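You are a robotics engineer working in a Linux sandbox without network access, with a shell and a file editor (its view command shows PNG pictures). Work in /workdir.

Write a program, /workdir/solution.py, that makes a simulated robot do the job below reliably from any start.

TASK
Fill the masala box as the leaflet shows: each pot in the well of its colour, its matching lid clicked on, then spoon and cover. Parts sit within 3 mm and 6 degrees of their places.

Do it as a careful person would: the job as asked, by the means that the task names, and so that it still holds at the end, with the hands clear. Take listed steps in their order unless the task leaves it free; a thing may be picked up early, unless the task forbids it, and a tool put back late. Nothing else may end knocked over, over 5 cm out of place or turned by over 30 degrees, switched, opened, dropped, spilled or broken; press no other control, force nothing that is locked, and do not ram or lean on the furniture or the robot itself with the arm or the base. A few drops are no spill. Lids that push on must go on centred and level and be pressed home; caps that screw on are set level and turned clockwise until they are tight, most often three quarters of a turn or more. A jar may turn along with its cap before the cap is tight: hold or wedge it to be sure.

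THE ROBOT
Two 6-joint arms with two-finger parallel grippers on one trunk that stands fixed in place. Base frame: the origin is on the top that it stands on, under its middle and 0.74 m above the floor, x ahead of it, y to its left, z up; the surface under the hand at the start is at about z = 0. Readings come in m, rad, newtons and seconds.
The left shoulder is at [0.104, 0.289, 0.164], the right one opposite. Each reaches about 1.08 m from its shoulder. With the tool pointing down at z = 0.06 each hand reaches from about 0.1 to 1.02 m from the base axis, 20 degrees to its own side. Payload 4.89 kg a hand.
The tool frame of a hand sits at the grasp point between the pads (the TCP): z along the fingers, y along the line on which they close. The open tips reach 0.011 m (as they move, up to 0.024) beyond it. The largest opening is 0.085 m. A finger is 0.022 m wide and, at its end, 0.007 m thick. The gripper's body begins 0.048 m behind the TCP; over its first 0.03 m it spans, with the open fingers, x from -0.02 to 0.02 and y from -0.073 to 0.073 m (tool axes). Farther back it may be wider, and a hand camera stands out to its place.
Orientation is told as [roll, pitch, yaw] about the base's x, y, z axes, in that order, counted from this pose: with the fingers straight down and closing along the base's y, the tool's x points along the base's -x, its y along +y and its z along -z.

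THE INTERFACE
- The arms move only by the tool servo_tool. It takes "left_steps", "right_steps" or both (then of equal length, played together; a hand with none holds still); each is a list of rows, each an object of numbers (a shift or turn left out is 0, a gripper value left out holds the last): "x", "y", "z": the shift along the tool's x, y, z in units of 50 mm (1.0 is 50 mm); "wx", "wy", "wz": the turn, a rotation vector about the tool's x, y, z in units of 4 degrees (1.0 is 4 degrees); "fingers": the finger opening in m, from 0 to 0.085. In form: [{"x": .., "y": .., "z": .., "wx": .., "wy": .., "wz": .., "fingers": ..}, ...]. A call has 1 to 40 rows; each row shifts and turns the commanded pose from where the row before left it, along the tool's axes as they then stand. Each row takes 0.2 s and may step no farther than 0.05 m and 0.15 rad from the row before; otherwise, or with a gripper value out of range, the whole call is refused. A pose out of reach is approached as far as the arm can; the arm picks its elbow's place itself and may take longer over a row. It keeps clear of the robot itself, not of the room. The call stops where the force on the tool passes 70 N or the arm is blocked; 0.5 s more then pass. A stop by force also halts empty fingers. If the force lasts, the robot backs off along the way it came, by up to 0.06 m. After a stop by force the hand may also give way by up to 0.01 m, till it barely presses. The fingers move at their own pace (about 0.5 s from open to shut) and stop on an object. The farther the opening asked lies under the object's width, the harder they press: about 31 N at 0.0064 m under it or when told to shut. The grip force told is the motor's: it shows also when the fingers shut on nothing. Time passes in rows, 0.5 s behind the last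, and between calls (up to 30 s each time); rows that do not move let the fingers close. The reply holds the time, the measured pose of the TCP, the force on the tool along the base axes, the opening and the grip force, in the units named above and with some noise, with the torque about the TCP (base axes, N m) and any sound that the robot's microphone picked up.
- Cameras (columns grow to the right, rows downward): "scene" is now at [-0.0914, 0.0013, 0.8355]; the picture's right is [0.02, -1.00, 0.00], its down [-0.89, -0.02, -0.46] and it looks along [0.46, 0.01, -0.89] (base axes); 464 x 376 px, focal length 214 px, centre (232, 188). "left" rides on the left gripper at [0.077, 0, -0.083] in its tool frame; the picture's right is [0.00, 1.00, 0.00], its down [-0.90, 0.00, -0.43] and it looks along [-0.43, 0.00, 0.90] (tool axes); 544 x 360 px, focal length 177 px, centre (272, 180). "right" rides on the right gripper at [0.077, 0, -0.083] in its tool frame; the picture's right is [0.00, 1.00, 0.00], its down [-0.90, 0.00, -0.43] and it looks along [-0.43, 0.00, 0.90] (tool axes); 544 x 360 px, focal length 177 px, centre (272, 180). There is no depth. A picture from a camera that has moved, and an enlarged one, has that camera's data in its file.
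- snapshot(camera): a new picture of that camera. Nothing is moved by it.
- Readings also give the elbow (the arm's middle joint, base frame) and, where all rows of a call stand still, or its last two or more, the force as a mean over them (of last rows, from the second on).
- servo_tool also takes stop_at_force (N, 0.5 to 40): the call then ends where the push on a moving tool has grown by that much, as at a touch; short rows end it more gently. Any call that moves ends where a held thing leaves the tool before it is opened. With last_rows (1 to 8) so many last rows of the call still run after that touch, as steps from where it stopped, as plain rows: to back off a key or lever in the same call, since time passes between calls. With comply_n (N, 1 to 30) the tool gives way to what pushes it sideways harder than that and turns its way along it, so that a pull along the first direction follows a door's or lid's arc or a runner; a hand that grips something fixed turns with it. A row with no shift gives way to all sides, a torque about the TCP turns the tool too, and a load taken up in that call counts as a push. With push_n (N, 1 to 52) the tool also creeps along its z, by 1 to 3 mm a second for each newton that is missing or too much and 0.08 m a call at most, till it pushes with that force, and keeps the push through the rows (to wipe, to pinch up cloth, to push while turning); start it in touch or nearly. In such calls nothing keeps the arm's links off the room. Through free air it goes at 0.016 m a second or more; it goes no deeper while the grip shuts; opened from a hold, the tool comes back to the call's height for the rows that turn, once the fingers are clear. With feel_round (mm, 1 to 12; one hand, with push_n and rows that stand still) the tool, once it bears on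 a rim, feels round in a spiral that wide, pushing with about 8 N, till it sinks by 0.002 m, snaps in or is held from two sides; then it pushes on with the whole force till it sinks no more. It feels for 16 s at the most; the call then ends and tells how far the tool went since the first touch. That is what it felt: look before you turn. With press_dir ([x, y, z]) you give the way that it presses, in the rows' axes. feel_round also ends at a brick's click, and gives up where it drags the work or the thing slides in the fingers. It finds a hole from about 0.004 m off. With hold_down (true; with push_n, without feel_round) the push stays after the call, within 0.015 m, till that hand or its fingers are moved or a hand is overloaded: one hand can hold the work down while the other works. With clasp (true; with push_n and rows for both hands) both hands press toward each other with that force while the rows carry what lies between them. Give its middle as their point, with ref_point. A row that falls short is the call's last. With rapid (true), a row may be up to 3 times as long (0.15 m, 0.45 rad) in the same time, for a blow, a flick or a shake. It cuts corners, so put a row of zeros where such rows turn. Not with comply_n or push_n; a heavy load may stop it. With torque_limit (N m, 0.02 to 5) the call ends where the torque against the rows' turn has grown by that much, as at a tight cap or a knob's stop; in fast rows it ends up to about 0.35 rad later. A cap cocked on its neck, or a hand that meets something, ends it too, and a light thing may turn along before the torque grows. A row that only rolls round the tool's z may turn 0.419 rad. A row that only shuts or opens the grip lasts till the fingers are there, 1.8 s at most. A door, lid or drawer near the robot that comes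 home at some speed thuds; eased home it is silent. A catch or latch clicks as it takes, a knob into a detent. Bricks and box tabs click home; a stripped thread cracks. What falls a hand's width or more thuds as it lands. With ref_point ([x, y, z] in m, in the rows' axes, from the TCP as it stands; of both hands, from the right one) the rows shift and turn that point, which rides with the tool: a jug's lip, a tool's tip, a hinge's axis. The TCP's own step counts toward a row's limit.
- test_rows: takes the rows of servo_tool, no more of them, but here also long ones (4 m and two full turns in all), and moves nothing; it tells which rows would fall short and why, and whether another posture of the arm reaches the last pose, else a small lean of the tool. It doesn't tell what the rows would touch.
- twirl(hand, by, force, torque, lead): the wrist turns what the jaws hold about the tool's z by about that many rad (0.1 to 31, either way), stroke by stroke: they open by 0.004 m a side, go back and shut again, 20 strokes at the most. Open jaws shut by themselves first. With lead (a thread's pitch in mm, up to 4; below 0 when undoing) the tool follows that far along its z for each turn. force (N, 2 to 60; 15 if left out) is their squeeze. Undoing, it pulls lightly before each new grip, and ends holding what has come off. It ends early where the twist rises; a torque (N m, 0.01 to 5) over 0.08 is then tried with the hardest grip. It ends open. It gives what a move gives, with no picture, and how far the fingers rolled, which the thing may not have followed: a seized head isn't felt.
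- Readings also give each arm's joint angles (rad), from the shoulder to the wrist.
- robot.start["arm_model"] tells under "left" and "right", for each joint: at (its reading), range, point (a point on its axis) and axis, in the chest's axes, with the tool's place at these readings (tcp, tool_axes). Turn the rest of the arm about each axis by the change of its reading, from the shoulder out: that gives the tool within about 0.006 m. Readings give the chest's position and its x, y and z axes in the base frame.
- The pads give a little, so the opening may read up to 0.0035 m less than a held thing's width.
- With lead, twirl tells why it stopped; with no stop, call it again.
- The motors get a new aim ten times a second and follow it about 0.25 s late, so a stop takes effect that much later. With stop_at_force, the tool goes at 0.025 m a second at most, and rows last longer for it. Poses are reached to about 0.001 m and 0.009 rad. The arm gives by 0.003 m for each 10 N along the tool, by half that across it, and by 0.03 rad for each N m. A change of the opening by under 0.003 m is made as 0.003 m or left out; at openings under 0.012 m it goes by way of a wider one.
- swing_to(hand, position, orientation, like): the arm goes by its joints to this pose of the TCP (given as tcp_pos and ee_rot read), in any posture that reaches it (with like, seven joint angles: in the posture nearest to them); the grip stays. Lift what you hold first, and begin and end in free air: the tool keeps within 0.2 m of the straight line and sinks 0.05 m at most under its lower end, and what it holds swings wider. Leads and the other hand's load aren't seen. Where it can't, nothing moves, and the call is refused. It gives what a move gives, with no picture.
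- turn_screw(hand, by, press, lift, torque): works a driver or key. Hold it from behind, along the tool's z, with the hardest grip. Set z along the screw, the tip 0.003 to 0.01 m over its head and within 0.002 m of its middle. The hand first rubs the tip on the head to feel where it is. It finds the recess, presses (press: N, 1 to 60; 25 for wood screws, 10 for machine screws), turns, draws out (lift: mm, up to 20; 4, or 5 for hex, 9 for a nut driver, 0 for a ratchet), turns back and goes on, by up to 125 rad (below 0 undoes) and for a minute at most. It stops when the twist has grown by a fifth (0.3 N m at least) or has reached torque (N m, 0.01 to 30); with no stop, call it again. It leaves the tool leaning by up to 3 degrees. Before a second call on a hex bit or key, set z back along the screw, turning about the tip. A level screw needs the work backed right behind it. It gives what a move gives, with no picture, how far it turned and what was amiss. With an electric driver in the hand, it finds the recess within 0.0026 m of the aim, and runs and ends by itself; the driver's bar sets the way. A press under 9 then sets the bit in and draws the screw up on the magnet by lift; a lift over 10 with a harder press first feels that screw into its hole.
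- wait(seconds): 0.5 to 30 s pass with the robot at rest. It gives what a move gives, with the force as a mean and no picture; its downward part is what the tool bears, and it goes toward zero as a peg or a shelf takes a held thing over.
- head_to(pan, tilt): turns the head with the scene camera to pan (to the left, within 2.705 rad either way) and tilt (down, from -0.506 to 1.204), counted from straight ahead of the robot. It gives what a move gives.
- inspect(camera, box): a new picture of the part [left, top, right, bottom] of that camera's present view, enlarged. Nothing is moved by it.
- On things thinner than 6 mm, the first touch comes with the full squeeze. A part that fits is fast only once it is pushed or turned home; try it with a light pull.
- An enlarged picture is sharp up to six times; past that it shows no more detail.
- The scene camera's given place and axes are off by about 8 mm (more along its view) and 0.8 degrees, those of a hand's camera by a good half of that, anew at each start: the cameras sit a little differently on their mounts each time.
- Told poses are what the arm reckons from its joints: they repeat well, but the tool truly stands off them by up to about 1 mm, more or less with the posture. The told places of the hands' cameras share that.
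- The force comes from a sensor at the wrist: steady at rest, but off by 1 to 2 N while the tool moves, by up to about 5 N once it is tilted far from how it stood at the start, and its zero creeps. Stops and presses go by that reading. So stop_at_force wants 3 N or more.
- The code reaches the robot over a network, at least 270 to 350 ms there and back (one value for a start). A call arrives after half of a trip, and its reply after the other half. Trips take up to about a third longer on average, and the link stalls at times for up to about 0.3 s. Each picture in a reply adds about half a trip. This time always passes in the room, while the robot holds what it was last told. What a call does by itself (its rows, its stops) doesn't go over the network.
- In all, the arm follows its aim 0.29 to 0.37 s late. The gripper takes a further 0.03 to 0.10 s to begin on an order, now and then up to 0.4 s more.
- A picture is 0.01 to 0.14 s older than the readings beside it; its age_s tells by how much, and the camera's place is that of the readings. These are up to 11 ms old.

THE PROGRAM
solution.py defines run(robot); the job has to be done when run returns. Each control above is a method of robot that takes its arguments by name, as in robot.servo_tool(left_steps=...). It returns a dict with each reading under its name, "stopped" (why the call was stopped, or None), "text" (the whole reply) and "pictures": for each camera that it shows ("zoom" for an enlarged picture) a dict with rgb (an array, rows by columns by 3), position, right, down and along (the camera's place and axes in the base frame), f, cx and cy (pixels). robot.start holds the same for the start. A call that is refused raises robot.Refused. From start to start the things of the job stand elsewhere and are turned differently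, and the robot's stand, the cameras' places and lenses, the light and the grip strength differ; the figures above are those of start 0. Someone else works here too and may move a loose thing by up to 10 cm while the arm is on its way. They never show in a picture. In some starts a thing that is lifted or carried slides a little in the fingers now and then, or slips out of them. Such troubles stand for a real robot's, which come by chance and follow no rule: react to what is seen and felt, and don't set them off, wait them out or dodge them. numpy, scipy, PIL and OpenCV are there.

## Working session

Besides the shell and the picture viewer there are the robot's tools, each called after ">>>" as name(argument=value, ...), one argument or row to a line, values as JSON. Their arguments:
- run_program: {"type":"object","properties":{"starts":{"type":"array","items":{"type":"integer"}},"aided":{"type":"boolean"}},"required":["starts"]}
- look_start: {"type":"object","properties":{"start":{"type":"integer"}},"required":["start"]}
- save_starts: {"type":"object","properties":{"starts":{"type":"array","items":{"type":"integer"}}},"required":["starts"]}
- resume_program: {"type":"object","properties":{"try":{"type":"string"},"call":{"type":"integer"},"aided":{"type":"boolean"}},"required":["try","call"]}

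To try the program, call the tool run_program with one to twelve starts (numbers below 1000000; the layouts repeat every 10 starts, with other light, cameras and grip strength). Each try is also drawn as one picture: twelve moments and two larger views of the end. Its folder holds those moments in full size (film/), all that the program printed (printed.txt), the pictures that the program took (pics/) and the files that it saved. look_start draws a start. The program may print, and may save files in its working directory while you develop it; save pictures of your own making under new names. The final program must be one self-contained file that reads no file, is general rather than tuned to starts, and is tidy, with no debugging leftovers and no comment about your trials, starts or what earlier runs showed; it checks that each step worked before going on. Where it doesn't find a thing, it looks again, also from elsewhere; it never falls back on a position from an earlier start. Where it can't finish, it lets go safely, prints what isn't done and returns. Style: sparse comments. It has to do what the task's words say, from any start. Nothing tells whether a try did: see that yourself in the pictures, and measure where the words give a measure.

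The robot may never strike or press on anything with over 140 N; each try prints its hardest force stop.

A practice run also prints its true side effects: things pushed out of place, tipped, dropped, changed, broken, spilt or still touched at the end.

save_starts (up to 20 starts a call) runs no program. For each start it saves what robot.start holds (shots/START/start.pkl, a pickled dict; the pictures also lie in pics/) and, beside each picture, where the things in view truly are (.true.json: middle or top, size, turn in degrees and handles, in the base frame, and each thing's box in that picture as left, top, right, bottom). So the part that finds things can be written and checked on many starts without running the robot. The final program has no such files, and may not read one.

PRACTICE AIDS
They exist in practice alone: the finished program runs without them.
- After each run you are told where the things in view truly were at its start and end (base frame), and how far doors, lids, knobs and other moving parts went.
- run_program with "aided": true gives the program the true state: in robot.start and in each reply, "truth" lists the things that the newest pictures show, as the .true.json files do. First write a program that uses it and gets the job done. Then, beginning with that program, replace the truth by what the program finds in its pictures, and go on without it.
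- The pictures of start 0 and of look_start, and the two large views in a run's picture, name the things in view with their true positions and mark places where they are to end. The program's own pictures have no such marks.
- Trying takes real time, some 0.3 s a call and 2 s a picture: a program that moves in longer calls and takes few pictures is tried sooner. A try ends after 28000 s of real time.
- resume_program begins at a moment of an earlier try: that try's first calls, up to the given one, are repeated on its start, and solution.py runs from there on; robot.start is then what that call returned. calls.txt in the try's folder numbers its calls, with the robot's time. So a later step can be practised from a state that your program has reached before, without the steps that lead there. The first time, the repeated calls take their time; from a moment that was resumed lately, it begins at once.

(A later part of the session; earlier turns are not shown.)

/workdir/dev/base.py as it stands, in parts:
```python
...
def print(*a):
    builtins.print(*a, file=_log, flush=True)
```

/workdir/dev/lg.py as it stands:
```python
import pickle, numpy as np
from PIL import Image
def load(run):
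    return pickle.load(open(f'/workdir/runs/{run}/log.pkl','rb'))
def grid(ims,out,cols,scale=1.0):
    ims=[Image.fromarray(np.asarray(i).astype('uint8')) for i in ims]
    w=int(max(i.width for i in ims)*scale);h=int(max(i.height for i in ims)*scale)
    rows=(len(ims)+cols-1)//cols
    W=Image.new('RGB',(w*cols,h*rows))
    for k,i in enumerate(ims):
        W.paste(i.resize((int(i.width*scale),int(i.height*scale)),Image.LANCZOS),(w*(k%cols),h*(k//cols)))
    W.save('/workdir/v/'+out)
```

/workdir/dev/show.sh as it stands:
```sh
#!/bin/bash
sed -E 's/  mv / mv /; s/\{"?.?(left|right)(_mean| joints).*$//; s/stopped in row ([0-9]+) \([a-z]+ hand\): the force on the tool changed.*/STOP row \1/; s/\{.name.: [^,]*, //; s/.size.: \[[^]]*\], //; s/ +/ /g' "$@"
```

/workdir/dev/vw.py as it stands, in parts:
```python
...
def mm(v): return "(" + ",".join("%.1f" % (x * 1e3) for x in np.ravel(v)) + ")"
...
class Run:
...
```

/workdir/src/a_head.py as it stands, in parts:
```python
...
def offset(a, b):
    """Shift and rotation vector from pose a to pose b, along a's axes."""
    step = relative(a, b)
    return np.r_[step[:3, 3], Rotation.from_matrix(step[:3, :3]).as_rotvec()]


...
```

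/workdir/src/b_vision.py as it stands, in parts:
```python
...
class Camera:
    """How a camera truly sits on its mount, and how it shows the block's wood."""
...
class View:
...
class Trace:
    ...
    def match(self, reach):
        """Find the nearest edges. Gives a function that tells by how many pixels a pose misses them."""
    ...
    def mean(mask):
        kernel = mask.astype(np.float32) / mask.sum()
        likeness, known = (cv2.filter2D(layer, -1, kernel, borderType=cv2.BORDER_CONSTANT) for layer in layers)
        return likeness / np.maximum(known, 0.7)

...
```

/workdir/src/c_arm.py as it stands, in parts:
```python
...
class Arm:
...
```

```bash
cd /workdir; awk -F'[][ ]' '$2>=245 && $2<=332' runs/014_start0/dev.txt | grep -v "fit [0-9] " | dev/show.sh | cut -c1-175 | awk '!/bring|SETBACK the left/' | head -90
```

```text
[245 477s] chose 0s (267.9,-82.2,79.7)y-43.5 t0.2 room (3.4) r (543.0)
[246 483s] mv l 22 (308.1,-119.8,104.0) 0.01 -0.01 -0.76 F [0.6, 0.6, -0.5] gap 0.0524 30.8 
[247 483s] fit 247 lid (307.9,-120.5,82.0)y-43.6 t0.4 q0.66 n86 moved (-0.4,0.0,0.5)
[247 483s] fit 247 lid (307.8,-120.5,82.1)y-43.6 t0.4 q0.66 n85 moved (-0.5,0.1,0.6)
[247 483s] held (-0.8,-0.3,-21.1)y-0.3 t0.2
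[247 483s] fit 247 box (331.5,-10.4,0.0)y-178.6 t0.0 q0.69 n134 moved (-0.6,0.1,0.0)
[247 483s] fit 247 pot (268.8,-82.7,19.7)y1.5 t1.2 q0.69 n96 moved (0.1,0.5,0.4)
[248 485s] mv l 2 (270.5,-82.2,104.7) 0.01 -0.01 -0.75 F [-0.2, -0.7, -0.1] gap 0.0524 31.0 
[249 489s] mv l 14 stop_at_force=5 (269.8,-82.7,83.2) 0.01 -0.00 -0.75 F [0.2, 0.3, 0.6] gap 0.0524 30.7 STOP touch 
[250 489s] fit 250 lid (267.4,-81.4,61.9)y-43.5 t5.0 q0.43 n84 moved (-1.9,2.1,0.5)
[250 489s] fit 250 lid (268.9,-83.0,61.3)y-43.5 t9.9 q0.66 n87 moved (-0.5,0.4,-0.1)
[250 489s] held (-1.4,-0.3,-21.2)y-0.3 t10.2
[251 498s] mv l 3 push_n=8 feel_round=4 press_dir=[ 0. -0.01 1. ] (265.6,-82.7,80.7) 0.02 -0.01 -0.73 F [0.2, 0.0, 0.4] gap 0.0524 30.2 STOP it sank and bears again, or is hel
[252 499s] mv l 1 (265.8,-82.8,80.6) 0.02 -0.01 -0.73 F [0.2, -0.2, -0.3] gap 0.0631 0.2 
[253 501s] mv l 3 (264.7,-82.8,152.2) 0.02 -0.01 -0.73 F [0.1, -0.1, -0.3] gap 0.0631 0.0 
[254 501s] fit 254 box (331.1,-10.9,0.0)y-178.8 t0.0 q0.67 n98 moved (-0.4,-0.5,0.0)
[254 501s] fit 254 lid (266.0,-83.9,57.5)y-42.3 t0.3 q0.61 n109 moved (-0.6,-1.6,-0.5)
[254 501s] SEATED green lid (0.6,1.6,-0.5) y136.6 t0.3
[254 501s] == click 0 green lid
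[255 503s] mv l 1 (265.9,-82.6,114.9) -0.00 -0.00 -0.73 F [0.1, 0.3, 0.1] gap 0.0 24.8 
[256 507s] mv l 12 stop_at_force=3 (266.2,-82.8,94.1) -0.00 -0.00 -0.73 F [0.4, 0.1, 0.6] gap 0.0 20.9 STOP touch 
[257 510s] mv l 9 (266.7,-82.8,92.2) -0.00 0.00 -0.73 F [-3.2, 7.0, 25.5] gap 0.0 21.0 {'heard': 'snap'}
[258 511s] mv l 2 (265.4,-82.6,131.8) -0.00 -0.00 -0.73 F [0.0, 0.4, -1.1] gap 0.0 24.8 
[259 511s] chose 0s (145.4,288.8,24.7)y-40.0 t33.2 room (14.7) r (286.1)
[260 515s] mv l 10 (165.1,272.1,89.1) 0.00 0.58 -0.69 F [0.9, 3.3, -0.2] gap 0.064 0.0 
[261 515s] fit 261 lid (141.7,291.8,-0.6)y0.0 t0.0 q0.74 n88 moved (0.4,-0.5,-0.1)
[262 518s] mv l 2 stop_at_force=5 (144.9,288.8,47.4) 0.00 0.58 -0.69 F [1.0, 3.0, -0.4] gap 0.064 0.0 
[263 521s] mv l 8 stop_at_force=4 (145.9,289.7,25.3) 0.00 0.58 -0.69 F [0.6, 3.3, -0.3] gap 0.064 0.1 
[264 521s] fit 264 lid (141.4,291.6,-0.2)y0.0 t0.0 q0.69 n88 moved (-0.3,-0.1,0.4)
[265 524s] mv l 1 (145.9,289.7,25.3) 0.00 0.58 -0.69 F [0.5, 3.3, -0.1] gap 0.0528 30.5 
[266 526s] mv l 5 (166.4,272.1,89.4) 0.00 0.58 -0.69 F [0.9, 3.6, -1.1] gap 0.0528 30.7 
[267 526s] chose 0s (400.1,-18.4,82.6)y-58.8 t33.2 room (3.3) r (686.8)
[268 530s] mv l 15 (428.5,-63.4,108.7) 0.00 0.58 -1.02 F [0.4, 4.0, -0.5] gap 0.0528 31.3 
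[269 530s] fit 269 lid (425.6,-59.5,83.5)y-58.7 t0.3 q0.55 n70 moved (-0.3,0.1,0.2)
[269 530s] fit 269 lid (425.6,-59.5,83.7)y-58.7 t0.5 q0.55 n70 moved (-0.4,0.1,0.3)
[269 530s] held (8.5,-0.3,-23.6)y-0.0 t33.6
[269 530s] fit 269 box (331.8,-11.1,0.0)y-178.9 t0.0 q0.61 n129 moved (0.6,-0.2,0.0)
[269 530s] fit 269 pot (399.7,-14.3,20.7)y-44.0 t1.3 q0.66 n87 moved (0.9,-1.2,-0.3)
[270 533s] mv l 2 (403.0,-17.7,108.3) 0.00 0.58 -1.02 F [0.7, 2.6, -0.2] gap 0.0528 30.7 
[271 536s] mv l 14 stop_at_force=5 (403.1,-18.4,89.3) 0.00 0.58 -1.02 F [0.0, 3.4, -0.5] gap 0.0528 31.0 STOP touch 
[272 536s] fit 272 lid (400.0,-14.5,64.6)y-58.7 t1.6 q0.45 n69 moved (-0.2,0.3,0.2)
[272 536s] fit 272 lid (400.0,-14.5,64.5)y-58.7 t1.1 q0.46 n70 moved (-0.2,0.3,0.2)
[272 536s] held (8.1,-0.2,-23.7)y-0.0 t32.2
[273 540s] mv l 3 push_n=8 feel_round=4 press_dir=[-0.55 -0. 0.84] (402.0,-17.9,82.9) 0.00 0.58 -1.02 F [-0.1, 3.8, 1.5] gap 0.0528 30.7 STOP it sank and bears again, or is he
[274 541s] mv l 1 (402.0,-17.9,82.9) 0.00 0.58 -1.02 F [0.3, 3.1, -0.1] gap 0.0636 0.0 
[275 542s] mv l 3 (416.2,-41.2,146.0) 0.00 0.58 -1.02 F [0.4, 3.3, -0.9] gap 0.0636 0.2 
[276 542s] fit 276 box (331.9,-11.5,0.0)y-178.9 t0.0 q0.66 n125 moved (0.1,-0.3,0.0)
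[276 542s] fit 276 lid (399.5,-12.1,56.9)y-57.9 t13.2 q0.52 n88 moved (1.6,2.1,-1.1)
[276 542s] fit 276 lid (397.0,-13.8,56.1)y-59.0 t14.6 q0.48 n96 moved (-2.0,0.5,-1.9)
[276 542s] SETBACK the brown lid does not sit in its place
[277 542s] chose 1s (397.5,-13.7,78.5)y-39.0 t0.0 room (3.3) r (549.6)
[278 547s] mv l 8 (397.2,-12.9,151.8) 0.00 0.00 -0.68 F [0.2, -0.6, -0.1] gap 0.0636 0.0 
[279 547s] fit 279 lid (394.3,-13.0,59.3)y-59.0 t14.6 q0.30 n112 moved (-2.7,0.8,3.3)
[279 547s] SETBACK the brown lid is not where it was
[279 547s] == survey brown lid
[281 552s] mv l 11 (124.5,189.7,191.3) -0.00 0.35 -1.30 F [0.3, 2.0, -0.5] gap 0.0852 0.0 
[284 556s] mv l 9 (258.0,285.2,190.9) 0.00 0.35 -0.60 F [0.1, 1.6, -0.8] gap 0.0852 0.1 
[287 560s] mv l 10 (292.7,480.8,191.5) 0.00 0.35 0.25 F [0.7, 0.7, 0.2] gap 0.0852 0.0 
[290 563s] mv l 7 (479.7,441.8,190.5) 0.00 0.10 0.05 F [0.0, 0.8, -0.3] gap 0.0852 0.0 
[293 567s] mv l 9 (428.2,219.7,190.7) -0.00 0.10 -0.50 F [0.9, 0.9, -0.3] gap 0.0852 0.1 
[294 567s] stock 3s tray (354.0,288.0,0.0)y-0.0 t0.0 brown lid (560.6,123.3,1.1); black lid (318.6,249.2,4.0); white lid (249.7,161.3,3.9); pink lid (284.9,335.5,4.2); spoon (
[295 567s] chose 0s (560.9,123.3,26.1)y180.0 t18.9 room (0.3) r (651.0)
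[296 578s] mv l 26 (575.9,125.9,110.3) 0.02 -0.21 -3.12 F [-13.1, 8.8, 32.3] gap 0.0631 0.1 
[297 580s] mv l 5 (596.5,124.1,164.7) 0.00 -0.33 -3.14 F [-0.5, 1.5, 0.2] gap 0.0631 0.0 
[298 580s] chose 0s (560.9,123.3,26.1)y180.0 t18.9 room (0.3) r (651.0)
[299 583s] mv l 4 (578.2,123.4,111.1) 0.00 -0.20 3.14 F [-11.1, -0.5, 31.2] gap 0.0631 0.0 
[300 585s] mv l 5 (596.1,124.1,165.0) -0.01 -0.33 3.14 F [-0.4, 1.1, 0.4] gap 0.0631 0.1 
[301 585s] chose 0s (560.9,123.3,26.1)y180.0 t18.9 room (0.3) r (651.0)
[302 588s] mv l 4 (579.2,123.8,112.1) 0.00 -0.20 3.14 F [-12.0, 0.1, 33.6] gap 0.0631 0.0 
[303 590s] mv l 5 (596.2,124.9,165.0) -0.00 -0.34 3.14 F [-1.1, 1.5, 0.2] gap 0.0631 0.1 
[304 590s] chose 0s (560.9,123.3,26.1)y180.0 t18.9 room (0.3) r (651.0)
[305 593s] mv l 4 (579.6,124.1,112.7) 0.00 -0.20 3.14 F [-12.0, 0.7, 33.5] gap 0.0631 0.0 
[306 595s] mv l 5 (596.6,125.3,164.9) -0.00 -0.33 -3.14 F [-1.8, 1.9, 0.2] gap 0.0631 0.1 
[307 595s] chose 0s (560.9,123.3,26.1)y180.0 t18.9 room (0.3) r (651.0)
[308 598s] mv l 4 (579.0,124.5,112.7) 0.00 -0.20 3.14 F [-12.0, 1.3, 33.9] gap 0.0631 0.0 
[309 600s] mv l 5 (596.1,125.8,164.9) -0.00 -0.34 3.14 F [-2.7, 1.7, -0.1] gap 0.0631 0.1 
[310 600s] chose 0s (560.9,123.3,26.1)y180.0 t18.9 room (0.3) r (651.0)
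[311 602s] mv l 4 (578.2,123.8,112.8) 0.00 -0.20 3.14 F [-11.8, 0.5, 33.6] gap 0.0631 0.0 
[312 604s] mv l 5 (596.3,124.9,165.0) -0.00 -0.34 3.14 F [-1.6, 1.3, 0.7] gap 0.0631 0.1 
[313 604s] chose 0s (560.9,123.5,26.1)y-160.0 t18.9 room (-9.6) r (634.8)
[314 607s] mv l 5 (577.6,129.7,109.7) 0.01 -0.22 -2.81 F [-10.5, -3.9, 28.8] gap 0.0631 0.1 
[315 609s] mv l 5 (593.9,137.3,164.5) -0.01 -0.34 -2.79 F [0.0, 0.4, -0.6] gap 0.0631 0.0 
[316 609s] chose 0s (560.9,123.5,26.1)y-160.0 t18.9 room (-9.6) r (634.8)
[317 612s] mv l 4 (577.7,131.4,109.1) 0.02 -0.22 -2.78 F [-10.1, 1.3, 27.9] gap 0.0631 0.0 
[318 614s] mv l 5 (593.4,137.1,164.3) -0.01 -0.34 -2.79 F [-0.8, 1.0, -0.4] gap 0.0631 0.1 
[319 614s] chose 0s (560.9,123.3,26.1)y180.0 t18.9 room (0.3) r (651.0)
[320 617s] mv l 5 (577.7,125.4,112.1) 0.01 -0.20 -3.12 F [-11.9, 6.8, 32.0] gap 0.0631 0.1 
[321 619s] mv l 5 (596.8,124.3,165.5) -0.00 -0.33 -3.14 F [-0.2, 1.5, 0.1] gap 0.0631 0.1 
[322 619s] chose 0s (560.9,123.3,26.1)y180.0 t18.9 room (0.3) r (651.0)
[323 622s] mv l 4 (579.7,123.3,112.5) 0.00 -0.20 3.14 F [-11.6, 0.6, 33.0] gap 0.0631 0.1 
```

```bash
cd /workdir; ls runs/014_start0 | head; ls runs/014_start0/pics | wc -l; du -sh runs; df -h . | tail -1; sed -n '68,71p' runs/014_start0/calls.txt | cut -c1-500; ls dev old
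```

```text
calls.txt
dev.txt
film
film.png
pics
printed.txt
solution.py
views.pkl
832
725M	runs
/dev/vda        252G  2.1G   80G   3% /
68 128.3 s inspect
69 130.0 s servo_tool
70 134.7 s servo_tool
71 135.0 s inspect
dev:
base.py
c1.py
e1.py
e2.py
e3.py
e4.py
e5.py
geo.py
geo2.py
lg.py
m1.py
m2.py
m3.py
met.py
mk.sh
show.sh
t1.py
t10.py
t2.py
t3.py
t4.py
t5.py
t6.py
t7.py
t8.py
t9.py
vw.py
wrap.py
x1.py
x2.py
x3.py

old:
src1
```

```bash
cd /workdir; cat > solution.py <<'E'
import numpy as np
def run(robot):
    rng=np.random.default_rng(0); f=open("dev.txt","w")
    cmd=np.array(robot.start["left_tcp_pos"]); 
    def mv(d,n,**k):
        nonlocal cmd
        cmd=cmd+d
        r=robot.servo_tool(left_steps=[dict(x=-d[0]/n/.05,y=d[1]/n/.05,z=-d[2]/n/.05)]*n,**k)
        a=np.array(r["left_tcp_pos"]); r=robot.wait(seconds=0.5); b=np.array(r["left_tcp_pos"])
        print(np.round(d*1e3,1),"err",np.round((a-cmd)*1e3,1),np.round((b-cmd)*1e3,1),np.round(r["left_ee_rot"],4),file=f)
    mv(np.array([-.15,-.2,-.1]),8)
    for i in range(8):
        mv(np.r_[0.055*(-1)**i,0,0]+np.r_[rng.uniform(-.003,.003,2),0],2)
    for i in range(10): mv(np.array([.0003,0,0]),1)
    for i in range(10): mv(np.array([-.0003,0,0]),1)
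    for i in range(3):
        mv(np.r_[-0.055,0,0]+np.r_[rng.uniform(-.003,.003,2),0],2)
        mv(np.array([0,0,-.028]),14,stop_at_force=5)
        mv(np.array([0.055,0,.028]),2)
E
```

```text
(no output)
```

>>> run_program(
  starts=[0],
  aided=true,
)

```text
start 0: the program ran to its end; ended at 112 s after 76 calls; force stops 0; side effects: none; picture: runs/015_start0/film.png
truly, at the start (base frame, m): masala box base middle [0.331, -0.008, 0.022], turned -178.0 degrees; turmeric pot middle [0.459, 0.329, 0.027], turned -90.0 degrees; chilli pot middle [0.388, 0.407, 0.027], turned -90.0 degrees; fenugreek pot middle [0.459, 0.173, 0.027], turned -90.0 degrees; cumin pot middle [0.388, 0.251, 0.027], turned -90.0 degrees; mustard pot middle [0.459, 0.407, 0.027], turned -90.0 degrees; salt pot middle [0.388, 0.329, 0.027], turned -90.0 degrees; rock salt pot middle [0.459, 0.251, 0.027], turned -90.0 degrees; wooden spice spoon middle [0.282, 0.407, 0.011], turned 0.0 degrees; masala box cover middle [0.354, -0.297, 0.042], turned -90.0 degrees; yellow spice lid middle [0.247, 0.251, 0.01], turned 90.0 degrees; red spice lid middle [0.318, 0.173, 0.01], turned 90.0 degrees; green spice lid middle [0.388, 0.173, 0.01], turned 90.0 degrees; black spice lid middle [0.318, 0.251, 0.01], turned 90.0 degrees; white spice lid middle [0.249, 0.163, 0.01], turned -84.0 degrees; pink spice lid middle [0.284, 0.337, 0.01], turned -117.0 degrees
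truly, at the end (base frame, m): masala box base middle [0.331, -0.008, 0.022], turned -178.0 degrees; turmeric pot middle [0.459, 0.329, 0.027], turned -90.0 degrees; chilli pot middle [0.388, 0.407, 0.027], turned -90.0 degrees; fenugreek pot middle [0.459, 0.173, 0.027], turned -90.0 degrees; cumin pot middle [0.388, 0.251, 0.027], turned -90.0 degrees; mustard pot middle [0.459, 0.407, 0.027], turned -90.0 degrees; salt pot middle [0.388, 0.329, 0.027], turned -90.0 degrees; rock salt pot middle [0.459, 0.251, 0.027], turned -90.0 degrees; wooden spice spoon middle [0.282, 0.407, 0.011], turned 0.0 degrees; masala box cover middle [0.354, -0.297, 0.042], turned -90.0 degrees; yellow spice lid middle [0.247, 0.251, 0.01], turned 90.0 degrees; red spice lid middle [0.318, 0.173, 0.01], turned 90.0 degrees; green spice lid middle [0.388, 0.173, 0.01], turned 90.0 degrees; brown spice lid middle [0.141, 0.294, 0.006], turned 97.0 degrees; black spice lid middle [0.318, 0.251, 0.01], turned 90.0 degrees; white spice lid middle [0.249, 0.163, 0.01], turned -84.0 degrees
```

```bash
cd /workdir; cat runs/015_start0/dev.txt | tr -s ' '
```

```text
[-150. -200. -100.] err [-0.2 0.3 0.2] [0. 0.6 0.3] [0. 0. 0.]
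[55.8 -1.4 0. ] err [ 0.3 -0.2 -0.2] [-0. -0.1 -0.2] [0. 0. 0.]
[-57.8 -2.9 0. ] err [ 0. -0.2 0.4] [ 0.3 -0.2 0.4] [0. 0. 0.]
[56.9 2.5 0. ] err [ 0.7 -0.6 0.8] [ 0.3 -0.5 0.7] [0. 0. 0.]
[-54.4 1.4 0. ] err [0.1 0. 0.5] [0.2 0. 0.3] [0. 0. 0.]
[55.3 2.6 0. ] err [0.5 0.1 0.3] [-0. 0. 0.2] [0. 0. 0.]
[-53.1 -3. 0. ] err [-0. -0.2 0.2] [ 0.3 -0.2 0.2] [0. 0. 0.]
[57.1 -2.8 0. ] err [-0.1 -0.7 0.3] [-0.3 -0.6 0.3] [0. 0. 0.]
[-53.6 -1.9 0. ] err [-0.2 -0.5 0.5] [-0.1 -0.5 0.3] [0. 0. 0.]
[0.3 0. 0. ] err [-0.4 -0.5 0.4] [-0.4 -0.5 0.4] [0. 0. 0.]
[0.3 0. 0. ] err [ 0.2 -0.7 0.1] [ 0.2 -0.7 0.1] [0. 0. 0.]
[0.3 0. 0. ] err [-0.1 -0.7 0.1] [-0.1 -0.7 0.1] [0. 0. 0.]
[0.3 0. 0. ] err [-0.4 -0.7 0.1] [-0.4 -0.7 0.1] [0. 0. 0.]
[0.3 0. 0. ] err [-0.7 -0.7 0.1] [-0.7 -0.7 0.1] [0. 0. 0.]
[0.3 0. 0. ] err [ 0. -0.6 0.1] [ 0. -0.6 0.1] [0. 0. 0.]
[0.3 0. 0. ] err [-0.3 -0.6 0.1] [-0.3 -0.6 0.1] [0. 0. 0.]
[0.3 0. 0. ] err [-0.6 -0.6 0.1] [-0.6 -0.6 0.1] [0. 0. 0.]
[0.3 0. 0. ] err [ 0.2 -0.5 0.1] [ 0.2 -0.5 0.1] [0. 0. 0.]
[0.3 0. 0. ] err [-0.1 -0.5 0.1] [-0.1 -0.5 0.1] [0. 0. 0.]
[-0.3 0. 0. ] err [ 0.2 -0.5 0.1] [ 0.2 -0.5 0.1] [0. 0. 0.]
[-0.3 0. 0. ] err [ 0.5 -0.5 0.1] [ 0.5 -0.5 0.1] [0. 0. 0.]
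[-0.3 0. 0. ] err [-0.3 -0.8 0. ] [-0.3 -0.8 -0.1] [0. 0. 0.]
[-0.3 0. 0. ] err [ 0. -0.8 -0.1] [ 0. -0.8 0. ] [0. 0. 0.]
[-0.3 0. 0. ] err [ 0.3 -0.8 0. ] [ 0.3 -0.8 -0.1] [0. 0. 0.]
[-0.3 0. 0. ] err [-0.2 -0.7 0.1] [-0.2 -0.7 0. ] [0. 0. 0.]
[-0.3 0. 0. ] err [ 0.1 -0.7 0. ] [ 0.1 -0.7 0. ] [0. 0. 0.]
[-0.3 0. 0. ] err [ 0.4 -0.7 0. ] [ 0.4 -0.7 0. ] [0. 0. 0.]
[-0.3 0. 0. ] err [ 0.7 -0.7 0. ] [ 0.7 -0.7 0. ] [0. 0. 0.]
[-0.3 0. 0. ] err [ 0.1 -0.6 0.1] [ 0.1 -0.6 0.1] [0. 0. 0.]
[-52.8 0.2 0. ] err [ 0.1 -0.4 -0.3] [ 0.4 -0.5 -0.2] [0. 0. 0.]
[ 0. 0. -28.] err [ 0.4 -0.8 0.6] [ 0.4 -0.8 0.6] [0. 0. 0.]
[55. 0. 28.] err [ 0.1 -0.2 0.3] [-0. -0.2 0.2] [0. 0. 0.]
[-56.2 -0.5 0. ] err [-0.1 -0. -0.3] [ 0.1 -0.2 -0.3] [0. 0. 0.]
[ 0. 0. -28.] err [ 0.2 -0.3 0. ] [ 0.3 -0.3 -0.1] [0. 0. 0.]
[55. 0. 28.] err [-0. -0. -0.4] [-0.2 0.1 -0.5] [0. 0. 0.]
[-57.8 -2.3 0. ] err [-0.1 0. 0.3] [ 0.1 -0.2 0.4] [0. 0. 0.]
[ 0. 0. -28.] err [ 0.2 -0.2 0.2] [ 0.3 -0.2 0.3] [0. 0. 0.]
[55. 0. 28.] err [ 0.4 -0.2 0.3] [ 0.3 -0.1 0.2] [0. 0. 0.]
```

```bash
cd /workdir/dev; cat > t11.py <<'E'
from vw import *
import re
for name in ('014_start0','014_start3'):
    r=Run(name); L={}
    for l in open(f'../runs/{name}/dev.txt'):
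        m=re.match(r'\[(\d+) .*mv ([lr]) .*?\(([-\d.]+),([-\d.]+),([-\d.]+)\) ([-\d.]+) ([-\d.]+) ([-\d.]+)',l)
        if m: L[int(m[1])]=(m[2],np.array([float(x) for x in m.groups()[2:]]),'stop_at' in l)
    D={'l':[],'r':[]}
    for n,e in r.e.items():
        if n-1 in L and n<300: D[L[n-1][0]].append(np.r_[e['hand'][:3,3]*1e3-L[n-1][1][:3],L[n-1][2],L[n-1][1]])
    for k,d in D.items():
        d=np.array(d); print(name,k,len(d),d[:,:3].mean(0),d[:,:3].std(0),'slow',d[d[:,3]>0,:3].mean(0),d[d[:,3]>0,:3].std(0))
    st=pickle.load(open(f'../shots/{name[-1]}/start.pkl','rb'))
    for s in ('left','right'):
        v=View(st['pictures'][s],Camera()); p=v.told@np.linalg.inv(Arm.EYE); print(s,mm(p[:3,3]-st[s+'_tcp_pos']),mm(offset(np.eye(4),p)[3:]),st[s+'_ee_rot'])
    d=np.array(D['l']); print(d[d[:,3]>0][:12])
E
python3 t11.py 2>&1 | grep -v Warn
```

```text
  d=np.array(d); print(name,k,len(d),d[:,:3].mean(0),d[:,:3].std(0),'slow',d[d[:,3]>0,:3].mean(0),d[d[:,3]>0,:3].std(0))
  ret = um.true_divide(
  ret = _var(a, axis=axis, dtype=dtype, out=out, ddof=ddof,
  arrmean = um.true_divide(arrmean, div, out=arrmean,
  ret = um.true_divide(
014_start0 l 76 [ 0.25 -1.39 -0.84] [0.17 0.16 0.23] slow [ 0.28 -1.32 -0.74] [0.18 0.11 0.22]
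014_start0 r 6 [ 0.37 -0.93 -0.11] [0.12 0.17 0.17] slow [nan nan nan] [nan nan nan]
left (0.1,-1.5,-0.7) (-1.0,-0.0,-1.3) [0.0, 0.0, 0.0]
right (0.4,-1.2,0.0) (-0.6,-0.2,-1.1) [0.0, 0.0, 0.0]
[[  0.5   -1.3   -0.3    1.   458.5  329.    52.4   -0.     0.     0.  ]
 [  0.28  -1.16  -0.84   1.   387.6  406.6   52.2    0.    -0.     0.  ]
 [  0.36  -1.28  -0.51   1.   333.   -78.1   83.8    0.    -0.     0.03]
 [  0.04  -1.15  -0.55   1.   458.4  173.1   51.9   -0.01   0.     0.01]
 [  0.    -1.36  -0.68   1.   387.6  250.3   52.6    0.     0.     0.  ]
 [  0.64  -1.29  -0.75   1.   458.7  406.8   52.4    0.     0.     0.  ]
 [  0.32  -1.3   -0.85   1.   387.4  329.2   52.7    0.     0.01   0.01]
 [  0.12  -1.55  -0.77   1.   458.4  251.1   52.    -0.01   0.     0.  ]
 [  0.17  -1.31  -1.12   1.   408.9  301.2   53.     0.     0.     0.  ]
 [  0.54  -1.41  -0.67   1.   248.   250.1   28.5   -0.     0.17   0.01]
 [  0.38  -1.53  -0.6    1.   399.2  -77.1   81.4   -0.     0.    -0.13]
 [  0.27  -1.39  -1.09   1.   318.3  173.1   28.5    0.    -0.01   0.88]]
014_start3 l 80 [ 0.74  0.78 -0.81] [0.17 0.17 0.2 ] slow [ 0.71  0.83 -0.79] [0.15 0.18 0.23]
014_start3 r 6 [ 1.16  0.62 -2.62] [0.3 0.7 0.2] slow [nan nan nan] [nan nan nan]
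left (0.6,0.9,-1.0) (-0.3,1.7,0.1) [0.0, 0.0, 0.0]
right (1.8,0.6,-2.5) (0.6,0.5,0.7) [0.0, -0.002, 0.0]
[[  0.6    0.69  -0.82   1.   436.2  409.    48.3    0.    -0.    -0.53]
 [  0.76   0.96  -0.47   1.   358.9  161.8   80.9    0.    -0.     0.06]
 [  0.57   0.83  -0.94   1.   356.2  160.9   63.4    0.     0.    -0.26]
 [  0.65   1.    -0.95   1.   356.   159.6   63.     0.    -0.    -0.27]
 [  0.52   1.38  -0.22   1.   355.2  162.5   79.9   -0.03  -0.01   0.08]
 [  0.59   0.85  -0.64   1.   354.8  160.7   64.3    0.    -0.    -0.27]
 [  1.05   0.95  -0.8    1.   354.6  160.3   64.3   -0.01   0.    -0.27]
 [  0.6    0.83  -0.38   1.   354.5  160.8   63.7    0.     0.    -0.27]
 [  0.96   0.59  -0.88   1.   353.5  162.8   80.3   -0.03  -0.     0.08]
 [  0.59   0.87  -0.65   1.   354.7  163.1   62.3    0.    -0.    -0.29]
 [  0.66   1.01  -0.81   1.   354.5  165.2   80.5   -0.02  -0.01   0.07]
 [  0.85   0.82  -0.99   1.   353.   162.9   63.8   -0.    -0.01  -0.28]]
```

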